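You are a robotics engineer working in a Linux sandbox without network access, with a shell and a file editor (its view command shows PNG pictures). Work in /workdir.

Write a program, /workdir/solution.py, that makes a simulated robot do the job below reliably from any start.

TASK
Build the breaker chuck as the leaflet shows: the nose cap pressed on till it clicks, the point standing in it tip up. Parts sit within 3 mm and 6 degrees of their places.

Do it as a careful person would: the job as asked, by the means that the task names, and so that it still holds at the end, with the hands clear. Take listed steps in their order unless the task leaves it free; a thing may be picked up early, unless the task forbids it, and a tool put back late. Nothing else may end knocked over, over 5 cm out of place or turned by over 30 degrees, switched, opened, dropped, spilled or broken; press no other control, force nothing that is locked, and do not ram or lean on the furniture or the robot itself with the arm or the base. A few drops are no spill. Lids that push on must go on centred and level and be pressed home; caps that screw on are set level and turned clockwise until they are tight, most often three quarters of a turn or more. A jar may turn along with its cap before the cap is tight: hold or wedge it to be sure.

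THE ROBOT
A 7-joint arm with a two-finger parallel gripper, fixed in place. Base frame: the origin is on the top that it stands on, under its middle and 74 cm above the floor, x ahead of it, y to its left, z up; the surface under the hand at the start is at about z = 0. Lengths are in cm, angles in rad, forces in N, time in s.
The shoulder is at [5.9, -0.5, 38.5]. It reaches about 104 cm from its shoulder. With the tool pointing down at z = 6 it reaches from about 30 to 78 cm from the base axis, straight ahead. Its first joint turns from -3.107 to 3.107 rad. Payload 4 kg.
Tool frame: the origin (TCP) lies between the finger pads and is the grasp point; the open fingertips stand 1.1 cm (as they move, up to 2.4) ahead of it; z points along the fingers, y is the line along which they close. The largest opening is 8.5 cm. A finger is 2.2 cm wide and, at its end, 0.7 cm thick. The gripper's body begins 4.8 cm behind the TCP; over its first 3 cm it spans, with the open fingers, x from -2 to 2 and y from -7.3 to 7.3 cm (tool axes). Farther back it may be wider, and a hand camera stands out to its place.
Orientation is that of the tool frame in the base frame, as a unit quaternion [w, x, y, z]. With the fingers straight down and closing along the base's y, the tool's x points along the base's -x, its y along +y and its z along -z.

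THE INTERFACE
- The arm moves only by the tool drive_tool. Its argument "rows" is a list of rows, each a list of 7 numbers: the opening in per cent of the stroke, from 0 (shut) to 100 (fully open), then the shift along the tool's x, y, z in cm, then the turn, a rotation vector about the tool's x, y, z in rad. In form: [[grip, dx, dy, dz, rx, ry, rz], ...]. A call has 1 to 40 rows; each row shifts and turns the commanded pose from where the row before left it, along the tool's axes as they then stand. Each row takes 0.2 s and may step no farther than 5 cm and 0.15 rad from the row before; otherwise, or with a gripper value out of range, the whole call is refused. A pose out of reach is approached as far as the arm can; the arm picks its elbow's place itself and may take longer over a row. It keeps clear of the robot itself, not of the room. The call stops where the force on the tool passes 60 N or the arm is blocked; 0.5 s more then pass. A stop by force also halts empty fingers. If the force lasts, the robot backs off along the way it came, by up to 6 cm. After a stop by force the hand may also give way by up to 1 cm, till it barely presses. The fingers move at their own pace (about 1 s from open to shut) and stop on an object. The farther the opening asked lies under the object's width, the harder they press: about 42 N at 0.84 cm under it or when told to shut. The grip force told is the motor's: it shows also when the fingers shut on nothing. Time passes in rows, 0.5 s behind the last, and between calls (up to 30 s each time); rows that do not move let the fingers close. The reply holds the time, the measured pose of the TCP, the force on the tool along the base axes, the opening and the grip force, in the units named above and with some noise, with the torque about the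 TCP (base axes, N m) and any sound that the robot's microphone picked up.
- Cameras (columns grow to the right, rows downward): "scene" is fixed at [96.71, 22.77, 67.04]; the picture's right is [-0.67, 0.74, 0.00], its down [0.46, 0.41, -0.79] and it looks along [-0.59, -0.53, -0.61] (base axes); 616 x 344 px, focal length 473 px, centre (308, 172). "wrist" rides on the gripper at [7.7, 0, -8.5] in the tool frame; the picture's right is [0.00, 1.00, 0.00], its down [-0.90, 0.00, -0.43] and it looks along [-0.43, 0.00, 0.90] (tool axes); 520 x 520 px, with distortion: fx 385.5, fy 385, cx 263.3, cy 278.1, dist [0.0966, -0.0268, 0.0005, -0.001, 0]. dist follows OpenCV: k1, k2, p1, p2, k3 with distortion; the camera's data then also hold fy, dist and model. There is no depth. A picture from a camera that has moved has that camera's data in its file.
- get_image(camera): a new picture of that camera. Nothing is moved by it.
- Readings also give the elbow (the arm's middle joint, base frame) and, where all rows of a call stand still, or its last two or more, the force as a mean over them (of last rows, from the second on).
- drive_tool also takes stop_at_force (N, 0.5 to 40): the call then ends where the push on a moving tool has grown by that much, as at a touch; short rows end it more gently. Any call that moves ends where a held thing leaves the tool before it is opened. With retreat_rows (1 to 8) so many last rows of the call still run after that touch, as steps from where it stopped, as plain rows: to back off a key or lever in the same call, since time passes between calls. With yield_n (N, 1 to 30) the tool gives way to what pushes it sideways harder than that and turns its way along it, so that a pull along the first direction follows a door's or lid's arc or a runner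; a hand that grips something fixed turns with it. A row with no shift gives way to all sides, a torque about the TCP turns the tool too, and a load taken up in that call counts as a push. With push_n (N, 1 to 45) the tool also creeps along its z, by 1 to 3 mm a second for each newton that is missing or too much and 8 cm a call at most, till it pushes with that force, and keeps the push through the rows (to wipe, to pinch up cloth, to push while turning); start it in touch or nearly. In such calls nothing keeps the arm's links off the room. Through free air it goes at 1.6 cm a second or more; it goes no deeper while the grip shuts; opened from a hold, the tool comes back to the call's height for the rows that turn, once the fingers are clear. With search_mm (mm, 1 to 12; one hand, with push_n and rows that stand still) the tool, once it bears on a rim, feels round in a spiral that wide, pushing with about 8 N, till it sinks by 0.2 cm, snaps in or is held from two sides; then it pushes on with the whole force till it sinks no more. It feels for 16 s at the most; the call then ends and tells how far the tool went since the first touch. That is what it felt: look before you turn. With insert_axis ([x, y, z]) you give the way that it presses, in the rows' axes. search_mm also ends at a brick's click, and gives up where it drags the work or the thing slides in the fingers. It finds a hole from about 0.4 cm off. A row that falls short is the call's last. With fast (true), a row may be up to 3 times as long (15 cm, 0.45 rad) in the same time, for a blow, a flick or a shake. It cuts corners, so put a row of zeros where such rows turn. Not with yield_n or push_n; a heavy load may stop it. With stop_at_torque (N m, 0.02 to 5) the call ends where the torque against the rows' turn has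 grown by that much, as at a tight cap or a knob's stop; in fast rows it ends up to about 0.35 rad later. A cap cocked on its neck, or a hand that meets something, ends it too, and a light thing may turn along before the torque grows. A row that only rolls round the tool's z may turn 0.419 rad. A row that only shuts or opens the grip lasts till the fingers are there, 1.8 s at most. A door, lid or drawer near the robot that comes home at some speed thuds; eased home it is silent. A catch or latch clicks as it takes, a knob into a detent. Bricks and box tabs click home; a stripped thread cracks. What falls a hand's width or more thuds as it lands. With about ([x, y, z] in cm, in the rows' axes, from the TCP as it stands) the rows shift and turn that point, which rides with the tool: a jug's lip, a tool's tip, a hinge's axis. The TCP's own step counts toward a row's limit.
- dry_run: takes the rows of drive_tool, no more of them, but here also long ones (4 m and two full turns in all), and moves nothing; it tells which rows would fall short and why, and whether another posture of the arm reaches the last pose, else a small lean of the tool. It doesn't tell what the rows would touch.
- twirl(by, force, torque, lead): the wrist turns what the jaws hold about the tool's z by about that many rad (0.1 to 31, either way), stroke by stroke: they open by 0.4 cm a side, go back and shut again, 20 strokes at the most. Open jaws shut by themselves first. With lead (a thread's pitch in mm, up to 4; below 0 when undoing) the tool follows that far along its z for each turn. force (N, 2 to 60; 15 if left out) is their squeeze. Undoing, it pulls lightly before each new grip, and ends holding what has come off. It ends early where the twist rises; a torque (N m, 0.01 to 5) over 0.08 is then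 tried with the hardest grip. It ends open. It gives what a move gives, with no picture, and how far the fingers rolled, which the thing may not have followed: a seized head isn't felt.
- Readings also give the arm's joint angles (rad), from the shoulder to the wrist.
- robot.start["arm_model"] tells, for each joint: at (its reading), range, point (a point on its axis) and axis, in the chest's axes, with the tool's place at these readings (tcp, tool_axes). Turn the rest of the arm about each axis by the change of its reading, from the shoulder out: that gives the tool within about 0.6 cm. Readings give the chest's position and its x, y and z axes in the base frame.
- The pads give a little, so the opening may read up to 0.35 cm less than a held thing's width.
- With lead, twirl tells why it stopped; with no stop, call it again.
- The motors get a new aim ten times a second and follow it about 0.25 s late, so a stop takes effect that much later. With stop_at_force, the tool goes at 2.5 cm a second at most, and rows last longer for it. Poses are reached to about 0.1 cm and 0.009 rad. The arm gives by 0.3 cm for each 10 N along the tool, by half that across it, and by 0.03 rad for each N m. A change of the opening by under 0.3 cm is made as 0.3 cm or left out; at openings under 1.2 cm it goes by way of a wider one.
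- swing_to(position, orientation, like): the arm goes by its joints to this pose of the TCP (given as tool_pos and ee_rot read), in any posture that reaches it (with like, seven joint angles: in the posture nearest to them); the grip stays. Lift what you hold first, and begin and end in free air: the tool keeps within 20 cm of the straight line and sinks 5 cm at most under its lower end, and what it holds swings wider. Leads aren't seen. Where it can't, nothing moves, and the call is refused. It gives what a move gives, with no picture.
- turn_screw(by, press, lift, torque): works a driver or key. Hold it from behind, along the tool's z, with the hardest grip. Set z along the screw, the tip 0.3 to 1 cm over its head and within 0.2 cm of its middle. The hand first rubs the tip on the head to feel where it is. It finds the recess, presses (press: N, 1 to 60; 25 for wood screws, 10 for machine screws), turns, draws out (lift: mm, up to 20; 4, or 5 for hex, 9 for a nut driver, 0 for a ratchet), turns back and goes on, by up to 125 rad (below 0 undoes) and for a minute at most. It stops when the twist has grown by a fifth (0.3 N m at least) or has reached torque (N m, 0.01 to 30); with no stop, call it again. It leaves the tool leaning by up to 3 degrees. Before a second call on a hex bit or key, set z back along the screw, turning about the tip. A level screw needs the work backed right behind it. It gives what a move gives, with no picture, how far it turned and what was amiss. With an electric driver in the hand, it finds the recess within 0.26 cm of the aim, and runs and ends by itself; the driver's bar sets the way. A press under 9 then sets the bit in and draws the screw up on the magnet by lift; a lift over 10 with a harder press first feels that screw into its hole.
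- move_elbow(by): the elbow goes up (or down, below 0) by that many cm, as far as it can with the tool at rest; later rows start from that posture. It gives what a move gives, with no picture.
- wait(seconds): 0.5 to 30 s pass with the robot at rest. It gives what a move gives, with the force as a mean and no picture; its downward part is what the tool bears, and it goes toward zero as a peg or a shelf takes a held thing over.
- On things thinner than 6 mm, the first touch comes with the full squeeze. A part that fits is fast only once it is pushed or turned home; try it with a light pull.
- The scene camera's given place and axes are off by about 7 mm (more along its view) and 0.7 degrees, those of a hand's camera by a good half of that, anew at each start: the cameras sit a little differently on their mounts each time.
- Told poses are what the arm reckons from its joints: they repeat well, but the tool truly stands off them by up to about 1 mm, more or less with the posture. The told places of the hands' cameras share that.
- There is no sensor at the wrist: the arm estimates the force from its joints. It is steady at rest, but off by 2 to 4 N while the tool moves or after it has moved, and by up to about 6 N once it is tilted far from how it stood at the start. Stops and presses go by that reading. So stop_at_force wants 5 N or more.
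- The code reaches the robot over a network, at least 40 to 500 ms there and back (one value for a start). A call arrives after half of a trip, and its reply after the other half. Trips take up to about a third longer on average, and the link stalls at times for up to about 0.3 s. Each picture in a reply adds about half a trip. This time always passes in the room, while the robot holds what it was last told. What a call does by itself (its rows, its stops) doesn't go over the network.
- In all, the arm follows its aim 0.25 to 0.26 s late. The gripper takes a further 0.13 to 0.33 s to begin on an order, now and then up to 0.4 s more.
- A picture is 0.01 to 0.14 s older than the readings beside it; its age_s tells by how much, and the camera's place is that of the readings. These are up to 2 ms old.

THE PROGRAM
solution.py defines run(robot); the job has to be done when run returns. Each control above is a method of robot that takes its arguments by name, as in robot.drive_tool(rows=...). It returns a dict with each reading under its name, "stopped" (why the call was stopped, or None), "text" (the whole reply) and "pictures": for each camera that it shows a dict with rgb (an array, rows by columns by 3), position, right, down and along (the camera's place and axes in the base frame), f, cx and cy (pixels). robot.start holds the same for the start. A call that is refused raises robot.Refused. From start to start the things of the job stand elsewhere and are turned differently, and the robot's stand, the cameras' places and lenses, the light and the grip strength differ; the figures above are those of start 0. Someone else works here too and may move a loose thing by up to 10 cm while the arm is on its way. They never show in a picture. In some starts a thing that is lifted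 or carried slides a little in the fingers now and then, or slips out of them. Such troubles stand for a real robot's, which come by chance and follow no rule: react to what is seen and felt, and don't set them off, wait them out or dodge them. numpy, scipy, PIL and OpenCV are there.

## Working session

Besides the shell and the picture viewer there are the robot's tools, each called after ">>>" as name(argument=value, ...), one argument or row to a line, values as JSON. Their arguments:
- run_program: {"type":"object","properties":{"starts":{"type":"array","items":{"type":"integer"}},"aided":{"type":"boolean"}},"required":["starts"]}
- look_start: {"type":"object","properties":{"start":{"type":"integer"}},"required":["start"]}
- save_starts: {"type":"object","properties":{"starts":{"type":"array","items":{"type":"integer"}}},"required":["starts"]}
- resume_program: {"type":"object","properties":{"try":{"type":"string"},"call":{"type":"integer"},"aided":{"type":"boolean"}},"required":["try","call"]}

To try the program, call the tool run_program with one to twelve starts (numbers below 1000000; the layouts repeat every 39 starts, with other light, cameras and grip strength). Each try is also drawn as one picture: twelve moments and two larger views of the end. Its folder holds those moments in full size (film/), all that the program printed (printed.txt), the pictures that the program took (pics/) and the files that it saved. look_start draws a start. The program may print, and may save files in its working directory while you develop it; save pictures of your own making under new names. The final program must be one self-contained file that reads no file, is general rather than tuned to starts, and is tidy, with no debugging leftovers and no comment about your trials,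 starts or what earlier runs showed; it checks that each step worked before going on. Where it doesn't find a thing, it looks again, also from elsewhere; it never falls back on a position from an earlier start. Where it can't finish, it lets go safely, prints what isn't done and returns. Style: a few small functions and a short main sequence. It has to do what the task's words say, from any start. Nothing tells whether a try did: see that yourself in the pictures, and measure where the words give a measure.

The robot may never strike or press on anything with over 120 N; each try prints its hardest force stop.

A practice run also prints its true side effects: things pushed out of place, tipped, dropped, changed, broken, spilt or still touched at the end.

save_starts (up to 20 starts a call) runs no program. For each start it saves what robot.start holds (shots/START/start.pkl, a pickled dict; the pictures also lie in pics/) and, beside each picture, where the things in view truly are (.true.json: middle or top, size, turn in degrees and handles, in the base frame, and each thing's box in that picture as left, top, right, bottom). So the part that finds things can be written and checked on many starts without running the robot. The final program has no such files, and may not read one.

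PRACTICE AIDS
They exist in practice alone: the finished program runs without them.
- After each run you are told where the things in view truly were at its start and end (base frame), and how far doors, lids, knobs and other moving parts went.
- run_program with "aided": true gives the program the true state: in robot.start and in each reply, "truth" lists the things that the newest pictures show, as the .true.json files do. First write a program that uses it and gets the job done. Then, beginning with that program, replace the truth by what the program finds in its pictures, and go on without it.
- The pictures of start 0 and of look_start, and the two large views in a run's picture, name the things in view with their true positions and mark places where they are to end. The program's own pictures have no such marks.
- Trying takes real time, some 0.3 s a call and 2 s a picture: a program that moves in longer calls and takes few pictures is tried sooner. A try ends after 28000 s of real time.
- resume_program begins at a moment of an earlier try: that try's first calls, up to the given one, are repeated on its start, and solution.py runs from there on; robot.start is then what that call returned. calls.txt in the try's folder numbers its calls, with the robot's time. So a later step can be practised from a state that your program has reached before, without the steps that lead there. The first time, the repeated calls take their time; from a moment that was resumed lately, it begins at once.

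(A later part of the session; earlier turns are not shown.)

```bash
cd /workdir; wc -l src/*.py; cat src/10_head.py src/20_shape.py src/25_things.py
```

```text
   73 src/10_head.py
  120 src/20_shape.py
  137 src/25_things.py
  123 src/30_view.py
  157 src/35_find.py
  112 src/40_hand.py
  127 src/50_arm.py
  184 src/60_survey.py
  367 src/70_job.py
 1400 total
"""Builds the breaker chuck: rollers, locking ring, spring, buffer ring, sleeve, nose cap, point.

Lengths are in cm. A pose is a 4x4 matrix; a part's origin is the middle of its foot, z up its axis.
"""
from collections import namedtuple
from contextlib import suppress
from copy import copy
from dataclasses import dataclass, field, replace
from functools import cached_property
from itertools import product

import cv2
import numpy as np
from scipy.optimize import least_squares
from scipy.spatial import ConvexHull
from scipy.spatial.transform import Rotation


# ---------------------------------------------------------------- geometry

X, Y, Z = np.eye(3)
DEG = np.pi / 180
UPRIGHT = np.eye(4)


def unit(v):
    return v / (np.linalg.norm(v, axis=-1, keepdims=True) + 1e-12)


def wrap(angle):
    return (angle + np.pi) % (2 * np.pi) - np.pi


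def pose(place=(0, 0, 0), turn=(0, 0, 0)):
    """The pose with this origin and this rotation vector or matrix."""
    T = np.eye(4)
    turn = np.array(turn, float)
    T[:3, :3], T[:3, 3] = turn if turn.ndim == 2 else cv2.Rodrigues(turn)[0], place
    return T


def inv(T):
    return pose(-T[:3, 3] @ T[:3, :3], T[:3, :3].T)


def apply(T, points):
    return np.asarray(points, float) @ T[:3, :3].T + T[:3, 3]


def shifted(T, by):
    return pose(T[:3, 3] + by, T[:3, :3])


def turn_between(A, B):
    """The rotation vector from A to B, in A's axes."""
    return Rotation.from_matrix(A[:3, :3].T @ B[:3, :3]).as_rotvec()


def heading(v):
    return np.arctan2(v[1], v[0])


def level(angle):
    return np.array([np.cos(angle), np.sin(angle), 0])


def apart(A, B):
    return np.linalg.norm(A[:3, 3] - B[:3, 3])


def lean(T):
    """The angle between a pose's z axis and the vertical."""
    return np.arccos(np.clip(T[2, 2], -1, 1))


# ---------------------------------------------------------------- shapes

def circle(r, z, x=0.0, y=0.0):
    """Edge samples (place, direction) of a level circle."""
    a = np.linspace(0, 2 * np.pi, int(12 + 12 * r), endpoint=False)
    return np.c_[x + r * np.cos(a), y + r * np.sin(a), z + 0 * a, -np.sin(a), np.cos(a), 0 * a]


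def segment(a, b):
    a, b = np.array(a, float), np.array(b, float)
    n = int(3 + 1.6 * np.linalg.norm(b - a))
    return np.c_[np.linspace(a, b, n + 2)[1:-1], np.tile(unit(b - a), (n, 1))]


def polygon(*corners):
    return np.vstack([segment(corners[i - 1], c) for i, c in enumerate(corners)])


def rectangle(x, y, z):
    return polygon((x, y, z), (-x, y, z), (-x, -y, z), (x, -y, z))


def painted(colour, samples, count=12):
    """Swatches (place, colour) along these edge samples."""
    picks = np.linspace(0, len(samples), count, endpoint=False).astype(int)
    return np.c_[samples[picks, :3], np.tile(colour, (count, 1))]


def outside(*gaps):
    """Signed distance from a solid, given the gaps to its sides."""
    gaps = np.array(gaps)
    return np.linalg.norm(np.maximum(gaps, 0), axis=0) + np.minimum(gaps.max(0), 0)


@dataclass
class Drum:
    """An upright cylinder or cone, maybe with a bore."""
    r: float
    z0: float
    z1: float
    bore: float = -9.0
    x: float = 0.0
    y: float = 0.0
    taper: float = 0.0      # loss of radius for each cm of height

    def radius(self, z):
        return self.r - self.taper * (z - self.z0)

    def distance(self, P):
        r, z = np.hypot(P[..., 0] - self.x, P[..., 1] - self.y), P[..., 2]
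        return outside(np.maximum(r - self.radius(z), self.bore - r), self.z0 - z, z - self.z1)

    def corners(self):
        return np.vstack([circle(self.radius(z), z, self.x, self.y)[:, :3] for z in (self.z0, self.z1)])

    def flanks(self, eye):
        """The lines that bound it as seen from the eye: two, or none from nearly end on."""
        foot = np.array([self.x, self.y, 0])
        cosine = self.radius(eye[2]) / (np.hypot(*(eye - foot)[:2]) + 1e-9)
        if abs(cosine) > 0.85:
            return []
        sides = [level(heading(eye - foot) + s * np.arccos(cosine)) for s in (1, -1)]
        return [segment(*(foot + z * Z + self.radius(z) * side for z in (self.z0, self.z1))) for side in sides]


class Coil(Drum):
    """A wall of wire, whose turns show from the side."""

    def flanks(self, eye):
        if abs(unit(eye - self.z1 / 2 * Z)[2]) > 0.6:
            return super().flanks(eye)
        turns = np.vstack([circle(self.r, z) for z in np.linspace(self.z0, self.z1, 10)])
        return [turns[turns[:, :2] @ unit(eye[:2]) > 0.45 * self.r]]


class Hull:
    """The convex solid with these corners."""

    def __init__(self, points):
        self.points = np.array(list(points), float)
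        self.sides = np.unique(ConvexHull(self.points).equations.round(6), axis=0)

    def distance(self, P):
        return outside(*np.moveaxis(P @ self.sides[:, :3].T + self.sides[:, 3], -1, 0))

    def corners(self):
        return self.points


def block(x, y, z):
    return Hull(product((-x, x), (-y, y), (0, z)))


@dataclass(eq=False)
class Shape:
    """Solids, their sharp edges, round walls whose outline shows, and swatches of colour."""
    name: str
    solids: list
    edges: list = field(default_factory=list)
    walls: list = field(default_factory=list)
    swatches: list = field(default_factory=list)
    yaw_span: float = 0.0       # half the turn about the vertical after which it looks the same

    @cached_property
    def size(self):
        return np.linalg.norm(np.ptp(np.vstack([s.corners() for s in self.solids]), axis=0)) / 2

    def distance(self, P):
        return np.min([s.distance(P) for s in self.solids], axis=0)

    def hides(self, eye, P):
        steps = np.r_[0.12:4:0.12, 4:14:0.3][:, None, None]
        return (self.distance(P + steps * unit(eye - P)) < -0.03).any(0)

    def outline(self, eye):
        """The edge samples that show from the eye."""
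        samples = np.vstack(self.edges + [line for wall in self.walls for line in wall.flanks(eye)])
        return samples[~self.hides(eye, samples[:, :3])]


# ---------------------------------------------------------------- the things

# Colours are log(red/green), log(blue/green) and log(brightness), all relative to the bench.
BENCH, PAPER, STEEL = (0.01, -0.01, -0.07), (0.16, -0.16, 0.65), (0.16, -0.13, 0.25)
GREEN, TEAL, RED = (-0.05, -0.19, -0.18), (-0.28, -0.12, -0.2), (1.05, -0.23, -0.22)
ORANGE, GREY, BLACK = (0.38, -0.46, 0.12), (0.08, -0.07, -0.3), (0.14, -0.11, -0.57)

TUBE_TOP, POCKET_X, RACK_TOP = 11.0, 2.0, 3.02

SPINDLE = Shape(
    "spindle", [block(5.44, 5.44, 1.05), block(3.8, 3.8, 2.2), Drum(2.9, 0, 3.6), Drum(1.3, 0, TUBE_TOP)],
    [rectangle(5.44, 5.44, 1.05), rectangle(3.8, 3.8, 2.2), circle(2.9, 3.6), circle(0.96, TUBE_TOP)]
    + [circle(0.655, 3.6, s * POCKET_X) for s in (1, -1)]
    + [circle(0.51, 2.48, x, y) for x, y in product((3.05, -3.05), repeat=2)]
    + [circle(0.33, 1.1, c, c) for c in (4.75, -4.75)],
    [Drum(1.29, 4.6, 9.6)],
    [painted(GREEN, rectangle(4.8, 4.8, 1.05), 16), painted(STEEL, circle(2.9, 3), 8)], np.pi / 2)

RACK = Shape("rack", [block(6.72, 2.18, RACK_TOP)], [rectangle(6.72, 2.18, z) for z in (RACK_TOP, 0)], [],
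             [painted(ORANGE, rectangle(5.8, 1.4, RACK_TOP), 16)], np.pi / 2)


def leaflet_frame(inset):
    corners = [(s * (21.1 - inset), 15.2 + t * (15.2 - inset)) for s, t in ((1, 1), (-1, 1), (-1, -1), (1, -1))]
    return polygon(*((x, -9.6 + 0.49 * up, 0.2 + 0.872 * up) for x, up in corners))


LEAFLET = Shape(
    "leaflet", [Hull((x, y, z) for x in (-21.1, 21.1) for y, z in ((-9.7, 0), (5.3, 26.7), (9.7, 0)))],
    [leaflet_frame(0)], [],
    [painted(PAPER, leaflet_frame(2), 24), painted(BENCH, segment((-21, -13, 0), (21, -13, 0)), 8)], np.pi)

STAND = Shape("robot's stand", [Hull(product((-10, 12), (-13.5, 21.5), (0, 10))), Drum(9, 0, 10),
                                Drum(5.5, 0, 42, x=6), Drum(3.5, 0, 120, x=-5.5, y=17.5)])
WALL = Shape("where the wall behind the leaflet may be", [
    Hull((side * x, y, z) for x, y in ((0, 10), (20, 10), (90, -5), (90, 40), (0, 40)) for z in (0, 150))
    for side in (1, -1)])
UNSEEN = Shape("room not yet seen", [block(200, 200, 27)])


@dataclass
class Grip:
    """A way to hold a part, told as if it stood upright."""
    width: float                # between the finger pads
    low: float                  # how far over its foot the fingertips end
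    tilts: tuple = (12, 0, 24, 36, 44, 52, 60, -12, -24, -36)      # of the tool in degrees, the best first
    squeeze: float = 1.0        # how far under the width the fingers are told to shut
    spare: float = 2.0          # how far over the width they open
    offset: float = 0.0         # of the TCP from the part's axis, along the line of closing
    bite: float = 2.0           # how far past the axis the pads may reach
    drop: float | None = 0.0    # how far over its seat it is let go; None if the grip only serves to carry
    endwise: bool = False       # the pads are on its ends; `low` is then told as if it lay on its side


@dataclass(eq=False, kw_only=True)
class Part(Shape):
    width: float
    height: float
    grips: list                 # for when it stands, the best first
    side_grips: list            # for when it lies
    seat: float                 # height of its foot when it is in place
    entry: float = TUBE_TOP     # height of the rim that its foot has to pass
    two_way: bool = False       # both ends are alike
    in_rack: tuple = ()         # the place of its foot in the rack

    def __post_init__(self):
        self.flip = pose(self.height * Z, np.pi * X)
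        # how it may rest on the bench, and how else it may come to rest: on or in the rack, or leaning
        tips = (0, 90) if self.two_way else (0, 90, -90, 180)
        self.rests = [self.tipped(a) for a in tips]
        if self.in_rack:
            self.odd_rests = [shifted(rest, RACK_TOP * Z) for rest in self.rests] + [pose(self.in_rack * Z)]
        else:
            self.odd_rests = [self.tipped(a + b) for a in tips[::3] for b in (-30, -15, 15, 30)]

    def middle(self, T):
        return apply(T, self.height / 2 * Z)

    def tipped(self, degrees):
        """Its pose on the bench when it is tipped by this angle."""
        turn = pose(turn=degrees * DEG * Y)
        rise = np.abs(turn[2, [0, 2]]) @ [self.width, self.height] / 2
        return shifted(turn, rise * Z - self.middle(turn))

    def frame(self, grip):
        """The frame in which the grip is told, in the part's own."""
        return pose([-self.width / 2, 0, self.height / 2], np.c_[Y, Z, X]) if grip.endwise else UPRIGHT


def ring_part(name, colour, width, height, rims, wall, grips, hollow=0.0, **handling):
    """A ring, or a cup with this hollow under a thin lid.

    Its rims (radius, height) begin with the outer and the inner one of its top face.
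    """
    top, bore, lid = rims[0][0], min(rim[0] for rim in rims), height - 0.4
    rims = rims + ([(hollow, 0.08), (hollow, lid), (bore, lid)] if hollow else [])
    solids = [Drum(wall.r - 0.03, 0.1, height - 0.3, max(bore, hollow) + 0.05),
              Drum(top, lid + 0.05, height - 0.03, bore + 0.12)]
    side_grips = [replace(grips[-1], tilts=(44, 52, 60, -36, 90)),
                  Grip(height, width - 1.6, (0,), grips[0].squeeze, drop=None, endwise=True)]
    beside = [segment((0, y, 0), (0, y, height / 2)) for y in (width / 2 + 1.2, -width / 2 - 1.2)]
    swatches = [painted(colour, circle((top + rims[1][0]) / 2, height - 0.2), 10), painted(BENCH, np.vstack(beside), 4)]
    return Part(name, solids, [circle(*rim) for rim in rims], [wall], swatches, width=width, height=height,
                grips=grips, side_grips=side_grips, two_way=not hollow, **handling)


ROLLERS = [Part(name, [Drum(0.6, 0.15, 2.65), Drum(0.47, 0, 2.8)],
                [circle(0.45, 2.8), circle(0.6, 2.65), circle(0.6, 0.15)], [Drum(0.6, 0.2, 2.6)],
                [painted(STEEL, circle(0.25, 2.8), 7)], width=1.2, height=2.8,
                grips=[Grip(1.2, 1.25, (-15, -12, -20, -25, -30, -35), bite=0.5)],
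                side_grips=[Grip(1.2, 0.7, (-35, -45, 45, 55, -60, -90, 90), spare=1.2, bite=0.5, drop=0.55),
                            Grip(2.8, 0.15, (0, 12, -12), spare=1.4, bite=0.3, drop=None, endwise=True)],
                seat=2.4, entry=3.6, two_way=True, in_rack=(x, 0, 2))
           for name, x in (("first locking roller", 4.36), ("second locking roller", 0.21))]
RING = ring_part("locking ring", GREY, 5.97, 2.1, [(2.94, 2.07), (1.35, 2.07), (2.95, 0.07)], Drum(2.96, 0.2, 1.7),
                 [Grip(5.97, 1.1)], hollow=2.66, seat=3.6)
SPRING = ring_part("coil spring", STEEL, 3.6, 2.4, [(1.79, 2.4), (1.43, 2.4), (1.75, 0.11)], Coil(1.78, 0.2, 2.2),
                   [Grip(3.6, 0.5)], seat=5.7)
BUFFER = ring_part("buffer ring", RED, 4.0, 1.1, [(1.87, 1.1), (1.42, 1.11), (2.0, 0.11), (1.33, 0.08)],
                   Drum(1.98, 0.2, 0.7),
                   [Grip(1.1, 0.5, (0,), spare=1.0, offset=1.45, drop=2.45), Grip(4.0, 0.15, squeeze=0.8, drop=None)],
                   seat=8.1)
SLEEVE = ring_part("grip sleeve", TEAL, 5.35, 4.0, [(2.37, 4.0), (1.36, 3.92), (2.65, 3.69), (2.63, 0.03)],
                   Drum(2.55, 0.9, 3.4), [Grip(5.35, 1.8)], hollow=2.04, seat=5.7)
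CAP = ring_part("nose cap", BLACK, 3.8, 1.7, [(1.59, 1.7), (1.04, 1.72), (1.9, 0.08)], Drum(1.88, 0.2, 1.3),
                [Grip(3.8, 0.3, squeeze=0.27, drop=0.2)], hollow=1.44, seat=9.8)
SHAFT, TIP = Drum(0.89, 0.1, 11.2), Drum(0.89, 11.2, 15.9, taper=0.17)
POINT = Part("point", [SHAFT, TIP], [circle(0.9, 6.4), circle(0.88, 0.1)], [replace(SHAFT, z0=3.2), TIP],
             [painted(GREY, segment((0, 0, 7), (0, 0, 14)), 6), painted(STEEL, segment((0, 0, 1), (0, 0, 6)), 4),
              painted(BENCH, polygon((0, 2, 10), (0, 0, 19), (0, -2, 10))[:-9], 6)],
             width=1.8, height=16.0, grips=[Grip(1.8, 9.3)],
             side_grips=[Grip(1.8, 5.85, (-35, -45, 45, 55, 65, -60, -90, 90), spare=1.4, bite=0.78, drop=0.6)],
             seat=6.0, entry=11.5, in_rack=(-4.35, 0, 0.4))

STEPS = [*ROLLERS, RING, SPRING, BUFFER, SLEEVE, CAP, POINT]
```

```bash
cd /workdir; cat src/30_view.py src/35_find.py
```

```text
# ---------------------------------------------------------------- pictures

def sample(image, uv, mode=cv2.INTER_LINEAR):
    """The image's values at pixels uv; zero off the picture."""
    flat = np.clip(uv, -9, 9999).astype(np.float32).reshape(-1, 2)
    grid = np.resize(flat, (len(flat) // 1000 + 1, 1000, 2))
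    values = cv2.remap(image, grid, None, mode).reshape(-1, *image.shape[2:])
    return values[:len(flat)].reshape(uv.shape[:-1] + image.shape[2:])


def edge_directions(tone):
    """Per pixel: the doubled angle of its edge as a vector, of length 1 where the edge is clear."""
    gx, gy = (cv2.Sobel(tone, cv2.CV_32F, *d, scale=1 / 8) for d in ((1, 0), (0, 1)))
    xx, yy, xy = (gx * gx).sum(2), (gy * gy).sum(2), (gx * gy).sum(2)
    return np.dstack([xx - yy, 2 * xy]) / (xx + yy + 0.025 ** 2)[..., None]


def bench_relative(rgb):
    """The picture's colours relative to the bench round them, which is the bluest large area."""
    r, g, b = np.moveaxis(np.log(cv2.GaussianBlur(rgb, (0, 0), 0.7) + 6), -1, 0)
    colour = np.dstack([r - g, b - g, (r + g + b) / 3])
    blueness = 2 * b - r - g - (colour[..., 2] < np.percentile(colour[..., 2], 20))
    colour -= np.median(colour[blueness >= np.percentile(blueness, 75)], axis=0)
    bench = np.exp(-((colour / np.float32([0.08, 0.06, 0.8])) ** 4).sum(-1))
    colour[..., 2] -= cv2.blur(bench * colour[..., 2], (101, 101)) / (cv2.blur(bench, (101, 101)) + 0.02)
    return colour


class View:
    """A picture with its camera's pose and lens. `blind` marks the pixels to ignore."""

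    def __init__(self, picture):
        axes = np.array([picture[k] for k in ("right", "down", "along")]).T
        self.camera = pose(picture["position"], Rotation.from_matrix(axes).as_matrix())
        self.focal = np.array([picture["f"], picture.get("fy", picture["f"])])
        self.centre = np.array([picture["cx"], picture["cy"]])
        self.dist = np.array(picture.get("dist", np.zeros(5)), float)
        self.rgb = picture["rgb"].astype(np.float32)
        self.tone = cv2.GaussianBlur(np.sqrt(self.rgb / np.median(self.rgb) + 0.04), (0, 0), 0.7)
        self.colour = bench_relative(self.rgb)
        self.grain = edge_directions(self.tone)
        warmth = self.colour[..., 0] - self.colour[..., 1]
        warm = np.maximum((warmth - 0.06) / 0.16, (self.rgb[..., 0] - 235) / 10)
        self.steel = np.minimum(warm, (0.65 - warmth) / 0.2).clip(0, 1)     # 0 on the bench and on the rack
        self.blind = np.zeros(self.rgb.shape[:2], np.uint8)

    @property
    def eye(self):
        return self.camera[:3, 3]

    def pixel_size(self, place):
        return np.linalg.norm(place - self.eye) / self.focal[0]

    def project(self, P):
        Q = (P - self.eye) @ self.camera[:3, :3]
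        depth = np.maximum(Q[..., 2], 1e-3)
        x, y = Q[..., 0] / depth, Q[..., 1] / depth
        k1, k2, p1, p2, k3 = self.dist
        r = np.minimum(x * x + y * y, 2)
        bent = [x * k + 2 * p1 * x * y + p2 * (r + 2 * x * x), y * k + p1 * (r + 2 * y * y) + 2 * p2 * x * y]
        return np.stack(bent, -1) * self.focal + self.centre

    def shows(self, uv):
        return sample(1 - self.blind, uv, cv2.INTER_NEAREST) > 0

    def without(self, things, rim=1):
        """A copy that is blind where these (shape, pose) things are."""
        view = copy(self)
        view.blind = np.zeros_like(self.blind)
        for shape, T in things:
            for solid in shape.solids:
                P = apply(T, solid.corners())
                P = P[(P - self.eye) @ self.camera[:3, 2] > 0.5]
                if len(P):
                    uv = self.project(P)
                    uv /= np.maximum(np.abs(uv).max(1, keepdims=True) / 9000, 1)
                    cv2.fillConvexPoly(view.blind, cv2.convexHull(uv.round().astype(np.int32)), 1)
        view.blind = cv2.dilate(view.blind, np.ones((2 * rim + 1,) * 2)) | self.blind
        return view

    def trace(self, samples):
        """Pixels and picture normals of edge samples."""
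        uv = self.project(samples[..., :3])
        along = unit(self.project(samples[..., :3] + 0.01 * samples[..., 3:]) - uv)
        return uv, along[..., ::-1] * [1, -1]

    def mean_shown(self, values, uv, filler=0.0):
        """The mean of the values whose pixels show; if under half do, the filler makes up that half."""
        shown = self.shows(uv)
        lack = np.maximum(0.5 * shown.shape[-1] - shown.sum(-1), 1e-9)
        return ((values * shown).sum(-1) + filler * lack) / (shown.sum(-1) + lack)

    def support(self, samples, blur=0.0):
        """How well picture edges follow the samples (last axis but one): 1 at best, 0 by chance."""
        uv, n = self.trace(samples)
        grain = sample(cv2.GaussianBlur(self.grain, (0, 0), blur) if blur else self.grain, uv)
        nx, ny = n[..., 0], n[..., 1]
        return self.mean_shown(grain[..., 0] * (nx * nx - ny * ny) + grain[..., 1] * 2 * nx * ny, uv)

    def likeness(self, places, colours):
        """How well the picture has these colours at these places (last axis but one), from 0 to 1."""
        uv = self.project(places)
        leeway = np.c_[0.07 + 0.25 * np.abs(colours[:, :2]), np.maximum(2.5 * np.abs(colours[:, 0]), 0.4)]
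        misfit = (((sample(self.colour, uv) - colours) / leeway) ** 2).sum(-1)
        return self.mean_shown(np.exp(-0.5 * misfit), uv, 0.3)

    def nearest_edges(self, samples, reach):
        """For each sample: the edge pixel found within reach, the normal, and a weight."""
        uv, n = self.trace(samples)
        steps = np.arange(-reach - 1.5, reach + 1.6, 0.5)
        across, along = uv[:, None] + steps[:, None] * n[:, None], n[:, None, ::-1] * [1, -1]
        profile = np.mean([sample(self.tone, across + k * along) for k in (-1.5, 0, 1.5)], axis=0)
        slope = np.linalg.norm(profile[:, 2:] - profile[:, :-2], axis=2)
        before, here, after, steps = slope[:, :-2], slope[:, 1:-1], slope[:, 2:], steps[2:-2]
        peaks = here * (here >= before) * (here >= after) * np.exp(-0.5 * (steps / reach) ** 2)
        best = np.arange(len(uv)), peaks.argmax(1)
        bend = np.minimum(before[best] - 2 * here[best] + after[best], -1e-6)
        found = uv + (steps[best[1]] + 0.25 * (before[best] - after[best]) / bend)[:, None] * n
        weight = np.clip((peaks[best] - 0.012) / 0.04, 0, 1) * self.shows(uv + 3 * n) * self.shows(uv - 3 * n)
        return found, n, weight


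# ---------------------------------------------------------------- finding things in pictures

Find = namedtuple("Find", "merit pose")


def best_of(finds):
    return max([Find(0.0, None), *finds], key=lambda found: found.merit)


def placed(samples, T):
    """Edge samples moved by a pose or by a stack of poses."""
    R = np.swapaxes(T[..., :3, :3], -1, -2)
    return np.concatenate([samples[:, :3] @ R + T[..., None, :3, 3], samples[:, 3:] @ R], axis=-1)


def poses(twists):
    """A stack of poses from rows of shift and rotation vector."""
    T = np.tile(np.eye(4), (len(twists), 1, 1))
    T[:, :3, :3], T[:, :3, 3] = Rotation.from_rotvec(twists[:, 3:]).as_matrix(), twists[:, :3]
    return T


def grid(spans, steps):
    """All combinations of multiples of each step that cover each span either way."""
    axes = [s * np.arange(-round(span / s), round(span / s) + 1) for span, s in zip(spans, steps)]
    return np.stack(np.meshgrid(*axes, indexing="ij"), -1).reshape(-1, len(axes))


def seen(view, shape, T):
    """The shape's edge samples that face the camera when it has pose T, in its own frame."""
    return shape.outline(apply(inv(T), view.eye))


def edge_match(view, shape, T):
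    return view.support(placed(seen(view, shape, T), T))


def colour_match(view, shape, T, shifts=np.zeros(3)):
    """How well the picture has every colour of the shape at this pose, or at shifts of it: 1 at best."""
    likeness = [view.likeness(shifts[..., None, :] + apply(T, s[:, :3]), s[:, 3:]) for s in shape.swatches]
    return np.exp(np.average(np.log(np.add(likeness, 0.02)), axis=0, weights=[len(s) for s in shape.swatches]))


def merit(view, shape, T):
    """How well the picture shows the shape's edges and colours at this pose, from 0 to 1."""
    return np.sqrt(max(edge_match(view, shape, T), 0) * colour_match(view, shape, T))


def in_sight(view, shape, T):
    return view.shows(view.project(apply(T, seen(view, shape, T)[:, :3]))).mean() > 0.85


def settle(scenes, start, spread, reaches=(3, 2, 1.5)):
    """Fits parameters so that model edges lie on picture edges.

    scenes(x) lists (view, shape, pose) for parameters x; `spread` is how far they may be from `start`.
    """
    x, spread = np.array(start, float), np.maximum(spread, 1e-5)
    for reach in reaches:
        marks = []
        for view, shape, T in scenes(x):
            samples = seen(view, shape, T)
            marks.append((samples[:, :3], *view.nearest_edges(placed(samples, T), reach)))

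        def misses(y):
            return np.concatenate([((view.project(apply(T, P)) - found) * n).sum(1)
                                   for (view, _, T), (P, found, n, _) in zip(scenes(y), marks)])

        trust, first, step = np.concatenate([m[3] for m in marks]), misses(x), np.zeros(len(x))
        slopes = np.array([misses(x + d) - first for d in np.diag(spread * 1e-3)]).T / 1e-3
        for _ in range(6):
            weight = trust / (1 + ((first + slopes @ step) / (0.35 * reach)) ** 2) / 2
            step = -np.linalg.solve(slopes.T * weight @ slopes + np.eye(len(x)),
                                    slopes.T @ (weight * first) + (x - start) / spread)
        x = x + step * spread
    return x


def fit(view, shape, T, span, pivot=None):
    """The pose that puts the shape's edges on the picture's.

    It differs from T by about `span` at most: shifts along and turns about the axes of the pivot.
    """
    pivot = T if pivot is None else pivot
    local = inv(pivot) @ T
    step = 2.5 * view.pixel_size(pivot[:3, 3])
    twists = grid(span, [step] * 3 + [step / shape.size] * 3)
    support = view.support(placed(seen(view, shape, T), pivot @ poses(twists) @ local), blur=1.2)
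    best = twists[np.argmax(support - 0.02 * ((twists / np.maximum(span, 1e-5)) ** 2).sum(1))]

    def moved(x):
        return pivot @ pose(x[:3], x[3:]) @ local

    return moved(settle(lambda x: [(view, shape, moved(x))], best, span))


def find_by_edges(view, shape, rest, places, step):
    """The best few poses near these places, by colours first and then by edges."""
    yaw_span = shape.yaw_span if abs(rest[2, 2]) > 0.99 else np.pi / 2
    yaws, options = grid([yaw_span], [0.16])[:, 0], []
    for yaw in yaws:
        turned = pose(turn=yaw * Z) @ rest
        colour = colour_match(view, shape, turned, places)
        best = np.argsort(-colour)[:max(1500 // len(yaws), 250)]
        outline = placed(seen(view, shape, shifted(turned, places[best[0]])), turned)
        blur = max(0.8, 0.4 * step / view.pixel_size(places[best[0]]))
        edges = view.support(outline + places[best, None] @ np.eye(3, 6), blur)
        options.append(np.c_[places[best, :2], np.full(len(best), yaw), colour[best] * (0.1 + edges.clip(0))])
    options = np.vstack(options)
    for _ in range(3):
        x, y, yaw, _ = options[options[:, 3].argmax()]
        options[np.linalg.norm((options[:, :3] - [x, y, yaw]) * [1, 1, shape.size], axis=1) < shape.size / 2, 3] = -1
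        pivot = pose([x, y, 0], yaw * Z)
        T = fit(view, shape, pivot @ rest, [step, step, 0, 0, 0, min(yaw_span, 0.12)], pivot)
        yield Find(merit(view, shape, T), T)


def patch_match(view, roller, T):
    """How well a roller at each of these poses fills a steel patch of its own: 1 at best."""
    foot, axis = T[:, None, :3, 3], T[:, None, :3, 2]
    side = unit(np.cross(axis, foot - view.eye))
    ahead, crest = unit(np.cross(foot - view.eye, side)), 0.5 * np.cross(axis, side)
    bulge = np.abs((crest * ahead).sum(-1, keepdims=True))
    spine = foot + np.linspace(0.15, roller.height - 0.15, 6)[:, None] * axis
    core = [spine + crest * np.cos(a) + 0.5 * side * np.sin(a) for a in (-1.1, 0, 1.1)]
    rim = [spine[:, 1:5] + k * side for k in (-0.9, -0.7, 0.7, 0.9)]
    rim += [spine[:, [end]] + sign * (bulge + gap) * ahead + k * side
            for end, sign in ((0, -1), (-1, 1)) for gap in (0.3, 0.5) for k in (-0.3, -0.1, 0.1, 0.3)]
    core, rim = (view.project(np.concatenate(points, axis=1)) for points in (core, rim))
    return view.mean_shown(sample(view.steel, core), core) + sample(1 - view.steel, rim).mean(-1) - 1


def find_by_patch(view, roller, rest, places, step):
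    """The best pose of a lying roller near these places; its reflections would mislead a fit by edges."""
    def matches(options):
        return patch_match(view, roller, poses(options @ np.eye(6)[[0, 1, 5]]) @ rest)

    uv = view.project(places + roller.middle(rest))
    places = places[np.argsort(-sample(view.steel - cv2.blur(view.steel, (61, 61)), uv))[:1500]]
    options = np.vstack([places + yaw * Z for yaw in 0.3 * np.arange(11)])
    for fineness in (3, 9):
        options = options[matches(options).argmax()] + grid([3] * 3, [1] * 3) * [step, step, 0.3] / fineness
    match = matches(options)
    x, y, yaw = options[match > match.max() - 0.02].mean(0)
    yield Find(max(match.max(), 0) ** 2, pose([x, y, 0], yaw * Z) @ rest)


def find(view, shape, near, radius, rest=UPRIGHT):
    """The best pose within the radius of a shape that rests on the bench like this, and its merit."""
    step = max(shape.size / 9, 0.3)
    places = grid([radius] * 2, [step] * 2)
    places = np.c_[places[np.hypot(*places.T) < radius + step] + near[:2]] @ np.eye(2, 3)
    places = places[view.shows(view.project(places))]
    way = find_by_patch if shape in ROLLERS and lean(rest) > 1 else find_by_edges
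    return best_of(way(view, shape, rest, places, step) if len(places) else [])
```

```bash
cd /workdir; cat src/40_hand.py src/50_arm.py
```

```text
# ---------------------------------------------------------------- the hand and the arm's geometry

STROKE = 8.5
CAMERA = pose([7.68, 0, -8.48], -0.4443 * Y) @ pose(turn=np.pi / 2 * Z)     # in the tool's frame


def fingertip(opening):
    """How far the fingertips stand ahead of the TCP."""
    return np.sqrt(5.75 ** 2 - (opening / 2 - 0.55) ** 2) - 3.3


def tool_turn(yaw, tilt):
    """Fingers down with the camera towards `yaw`; a positive tilt leans the fingers that way."""
    return pose(turn=yaw * Z) @ pose(turn=np.pi * X) @ pose(turn=tilt * Y)


def finger_shape(opening):
    """The fingers as the wrist camera sees them."""
    y, z = opening / 2, fingertip(opening)
    pad = [(1.15, y, z), (1.15, y + 0.8, z), (1.15, y, z - 3.8), (1.15, y + 2.2, z - 3.8)]
    link = [(1.5, y, z - 3.8), (1.5, y + 3, z - 3.8), (2, y + 5, -6), (2, min(y, 1), -7)]
    return Shape("fingers", [Hull(np.array(p) * [sx, sy, 1] for p in piece for sx in (1, -1))
                             for piece in (pad, link) for sy in (1, -1)])


def hand_balls(opening):
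    """Balls that fill the hand: centre, radius and the room wanted round each."""
    y, z = opening / 2, fingertip(opening)
    half = [(x, y + 0.35, z - back, 0.35, 1) for x in (-0.75, 0, 0.75) for back in (0.35, 1.1, 2)]
    half += [(x, y + 0.8, z - 3, 0.8, 1) for x in (-0.35, 0.35)]
    half += [(0, y + 1.5, z - 4.6, 1.5, 2), (0, 5.3, -6.8, 2, 3), (0, 2.6, -6.8, 2, 1), (6.5, 3, -16, 3, 3)]
    middle = [(0, 0, -6.8, 2, 0.5), (0, 0, -10, 4, 3), (8.3, 0, -9.8, 2.4, 3), (5, 0, -12.5, 2.8, 3),
              (-3.4, 0, -11, 2.8, 3)] + [(0, 0, back, 4.8, 3) for back in (-15, -20, -25, -31)]
    return np.vstack([half, np.array(half) * [1, -1, 1, 1, 1], middle])


class Kinematics:
    """The arm's joints; all methods take stacks of postures or poses."""

    def __init__(self, start):
        model, chest = start["arm_model"], pose(start["chest position"], np.array(start["chest axes"]).T)
        self.at, self.limits = np.array(model["at"]), np.array(model["range"])
        self.points, self.axes = apply(chest, model["point"]), unit(np.array(model["axis"]) @ chest[:3, :3].T)
        turn = Rotation.from_matrix(np.array(model["tool_axes"]).T).as_matrix()
        self.tool = chest @ pose(model["tcp"], turn)
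        self.foot = self.points[0] * [1, 1, 0]
        self.upper, self.fore, self.hand = (np.linalg.norm(b - a) for a, b in (
            self.points[[1, 3]], self.points[[3, 5]], (self.points[5], self.tool[:3, 3])))

    def forward(self, q):
        """The tool poses, and a point on and the axis of each joint."""
        T, points, axes = np.tile(np.eye(4), (len(q), 1, 1)), [], []
        for point, axis, angles in zip(self.points, self.axes, (q - self.at).T):
            points.append(T[:, :3, :3] @ point + T[:, :3, 3])
            axes.append(T[:, :3, :3] @ axis)
            T = T @ pose(point) @ poses(np.outer(angles, np.r_[0, 0, 0, axis])) @ pose(-point)
        return T @ self.tool, np.stack(points, 1), np.stack(axes, 1)

    def solve(self, T):
        """Elbow-up postures for these tool poses; NaN where one is out of reach."""
        wrist = T[:, :3, 3] - self.hand * T[:, :3, 2]
        way = wrist - self.foot - self.points[1, 2] * Z
        q, free = np.zeros((len(T), 7)), [0, 1, 3]
        bend = ((way ** 2).sum(1) - self.upper ** 2 - self.fore ** 2) / (2 * self.upper * self.fore)
        q[:, 0], q[:, 3] = heading(way.T), np.arccos(np.clip(bend, -0.9, 0.99))
        q[:, 1] = np.arccos(unit(way)[:, 2]) - q[:, 3] * self.fore / (self.upper + self.fore)
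        for _ in range(4):
            _, points, axes = self.forward(q)
            J = np.cross(axes[:, free], points[:, 5:6] - points[:, free])
            miss = (wrist - points[:, 5])[..., None]
            q[:, free] += np.linalg.solve(J @ J.swapaxes(1, 2) + np.eye(3), J @ miss)[..., 0].clip(-0.3, 0.3)
        straight, points, _ = self.forward(q)
        M = T[:, :3, :3].swapaxes(1, 2) @ straight[:, :3, :3]
        side = np.where(M[:, 2, 0] > 0.25 * np.abs(M[:, 2, 1]), -1, 1)
        q[:, 4] = np.arctan2(side * M[:, 2, 1], -side * M[:, 2, 0])
        q[:, 5] = side * np.arccos(M[:, 2, 2].clip(-1, 1))
        q[:, 6] = np.arctan2(side * M[:, 1, 2], side * M[:, 0, 2])
        q[np.linalg.norm(wrist - points[:, 5], axis=1) > 0.2] = np.nan
        return q

    def strain(self, q):
        """A cost for postures near a joint's limit, a stretched elbow or a straight wrist."""
        room = np.minimum(q - self.limits[:, 0], self.limits[:, 1] - q)
        room[:, 3] = np.minimum(room[:, 3], q[:, 3] - 0.12)
        cost = 3 * (np.maximum(1 - room / 0.45, 0) ** 2).sum(1) + np.maximum(1 - np.abs(q[:, 5]) / 0.3, 0)
        return np.where((room > 0.07).all(1), cost + 0.1 * np.abs(q[:, 4]) + 0.1 * np.abs(q[:, 6]), np.inf)

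    def crowding(self, q, balls, obstacles):
        """A cost for how near the hand's balls and the forearm come to the (shape, pose) obstacles."""
        T, points, _ = self.forward(np.nan_to_num(q))
        forearm = np.linspace(points[:, 3], points[:, 5], 5, endpoint=False).swapaxes(0, 1)
        centres = np.concatenate([placed(balls[:, [0, 1, 2] * 2], T)[..., :3], forearm], axis=1)
        radius, wanted = np.vstack([balls[:, 3:], [(5, 4)] * 5]).T
        gaps = [np.where(wanted > 1, centres[..., 2] - 1, 10 * centres[..., 2] - 3) - radius]
        gaps += [shape.distance(apply(inv(P), centres)) - radius for shape, P in obstacles]
        least = (np.array(gaps) / wanted).min(-1)
        return np.where(least.min(0) > 0, 4 * (np.maximum(1 - least, 0) ** 2).sum(0), np.inf)

    def cost(self, T, rises, balls, obstacles, posture=None):
        """The cost of each tool pose with those at these heights above it, and of getting there from the posture."""
        costs = []
        for rise in rises:
            q = self.solve(pose(rise * Z) @ T)
            cost = self.strain(q)
            able = np.isfinite(cost)
            if able.any():
                cost[able] += self.crowding(q[able], balls, obstacles)
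                cost[able] += 0 if posture is None else 0.15 * np.abs(q[able] - posture).sum(1)
            costs.append(cost)
        return np.max(costs, axis=0)


# ---------------------------------------------------------------- moving the arm

class Setback(Exception):
    """A step did not work."""


@dataclass
class Held:
    """A part with its grip and its pose in the tool's frame; the camera sees it `bias` away from there."""
    part: Part
    grip: Grip
    pose: np.ndarray
    bias: np.ndarray = field(default_factory=lambda: np.zeros(3))

    def tool_at(self, T):
        """The tool's pose when the part has pose T."""
        return T @ inv(self.pose)

    def balls(self):
        """Balls that fill the part, like those of the hand."""
        width, height = self.part.width, self.part.height
        n = int(np.ceil(height / width))
        centres = apply(self.pose, np.outer((np.arange(n) + 0.5) * height / n, Z))
        return np.c_[centres, np.tile([np.hypot(width, height / n) / 2, 3], (n, 1))]


def obstacles(where, *but):
    """The (shape, pose) pairs that the arm has to keep clear of."""
    things = [(thing, T) for thing, T in where.items() if thing not in but] + [(STAND, UPRIGHT)]
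    return things + [(WALL, where[LEAFLET]) if LEAFLET in where else (UNSEEN, UPRIGHT)]


class Arm:
    """The robot's controls, with the commanded pose (`aim`) and the measured one (`tool`) kept track of."""

    def __init__(self, robot):
        self.robot, self.model = robot, Kinematics(robot.start)
        self.mount, self.opening, self.held, self.heard, self.offsets = CAMERA, STROKE, None, "", []
        self.read(robot.start)

    def read(self, reply, aim=None):
        w, x, y, z = reply["ee_rot"]
        self.tool = pose(reply["tool_pos"], Rotation.from_quat([x, y, z, w]).as_matrix())
        self.joints, self.width = np.array(reply["joint angles"]), reply["grip_width"]
        self.heard += str(reply.get("heard") or "")
        self.aim = self.tool if aim is None or apart(aim, self.tool) > 1.5 else aim
        self.reply = reply  # DEV
        if self.held and "left the tool" in str(reply.get("stopped")):
            raise Setback(f"the {self.held.part.name} slipped in the fingers")

    def row(self, shift=(0, 0, 0), turn=(0, 0, 0)):
        return [float(v) for v in (100 * min(self.opening / STROKE, 1), *shift, *turn)]

    def grip(self, opening):
        self.opening = min(max(opening, 0), STROKE)
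        for _ in range(3):
            reply = self.robot.drive_tool(rows=[self.row()] * 2)
            self.read(reply, self.aim)
            if not reply["stopped"]:
                break

    def let_go(self, opening):
        self.held = None
        self.grip(opening)

    def move(self, goal, step=4.0, force=None):
        """Goes straight to the goal, `step` in each row. False if a touch or a block stopped it."""
        start, way, turn = self.aim, goal[:3, 3] - self.aim[:3, 3], turn_between(self.aim, goal)
        n = int(min(40, 1 + max(np.linalg.norm(way) / step, np.linalg.norm(turn) / 0.08)))
        rows = [self.row(way / n @ (start @ pose(turn=turn * i / n))[:3, :3], turn / n) for i in range(n)]
        reply = self.robot.drive_tool(rows=rows, **({"stop_at_force": force} if force else {}))
        done = 1.0
        if reply["stopped"]:
            done = (np.array(reply["tool_pos"]) - start[:3, 3]) @ way / (way @ way + 1e-9)
        self.read(reply, shifted(start @ pose(turn=done * turn), done * way))
        return not reply["stopped"]

    def rise(self, by, step=4.0):
        if by > 0:
            self.move(shifted(self.aim, by * Z), step)

    def swing(self, posture, goal):
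        x, y, z, w = Rotation.from_matrix(goal[:3, :3]).as_quat().tolist()
        try:
            reply = self.robot.swing_to(position=goal[:3, 3].tolist(), orientation=[w, x, y, z],
                                        like=posture.tolist())
            self.read(reply, goal)
        except self.robot.Refused:
            note("REFUSED", self.joints, posture, level=-1)  # DEV
            self.move(goal, force=15)
        if apart(self.tool, goal) > 1.5 or np.linalg.norm(turn_between(self.tool, goal)) > 0.15:
            raise Setback("the arm was stopped on its way")

    def travel(self, goal, where):
        """Goes to the goal by the joints, lifting the arm at the shoulder as far as the things call for."""
        end, balls = self.model.solve(goal[None])[0], hand_balls(self.width)
        balls = np.vstack([balls, self.held.balls()]) if self.held else balls
        lift, routes = np.array([0, -1, 0, 0, 0, 0.5 * (abs(end[5]) < 1.4), 0]), []
        for a, b in product((0, 0.15, 0.3, 0.5, 0.8), repeat=2):
            stops = np.array([self.joints, self.joints + a * lift, end + b * lift, end])
            stops = stops.clip(*self.model.limits.T)
            path = np.vstack([np.linspace(p, q, n + 1)[1:] for p, q, n in zip(stops, stops[1:], (6, 30, 6))])
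            costs = self.model.crowding(path, balls, obstacles(where))
            routes.append((costs.max() + costs.mean() + 1.5 * (a + b), stops))
        cost, stops = min(routes, key=lambda route: route[0])
        if not np.isfinite(cost + end.sum()):
            raise Setback("there is no free way")
        postures = [q for a, b in zip(stops, stops[1:])
                    for q in np.linspace(a, b, 1 + int(np.ceil(np.abs(b - a).max() / 1.3)))[1:]]
        note("travel", goal[:3, 3], "cost", cost, "lifts", stops[0, 1] - stops[1, 1], stops[3, 1] - stops[2, 1], len(postures), "q", end)  # DEV
        for q in postures[:-1]:
            self.swing(q, self.model.forward(q[None])[0][0])
        self.swing(end, goal)

    def look(self):
        """A wrist picture. The camera's told pose, less its steady offset, is the finest reading of the tool's."""
        view = View(self.robot.get_image(camera="wrist")["pictures"]["wrist"])
        told = view.camera @ inv(CAMERA)
        self.offsets.append(self.tool[:3, 3] - told[:3, 3])
        self.tool = shifted(told, np.median(self.offsets, axis=0))
        view.camera = self.tool @ self.mount
        return view.without([(finger_shape(self.width), self.tool)])

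    def overlook(self):
        return View(self.robot.get_image(camera="scene")["pictures"]["scene"])
```

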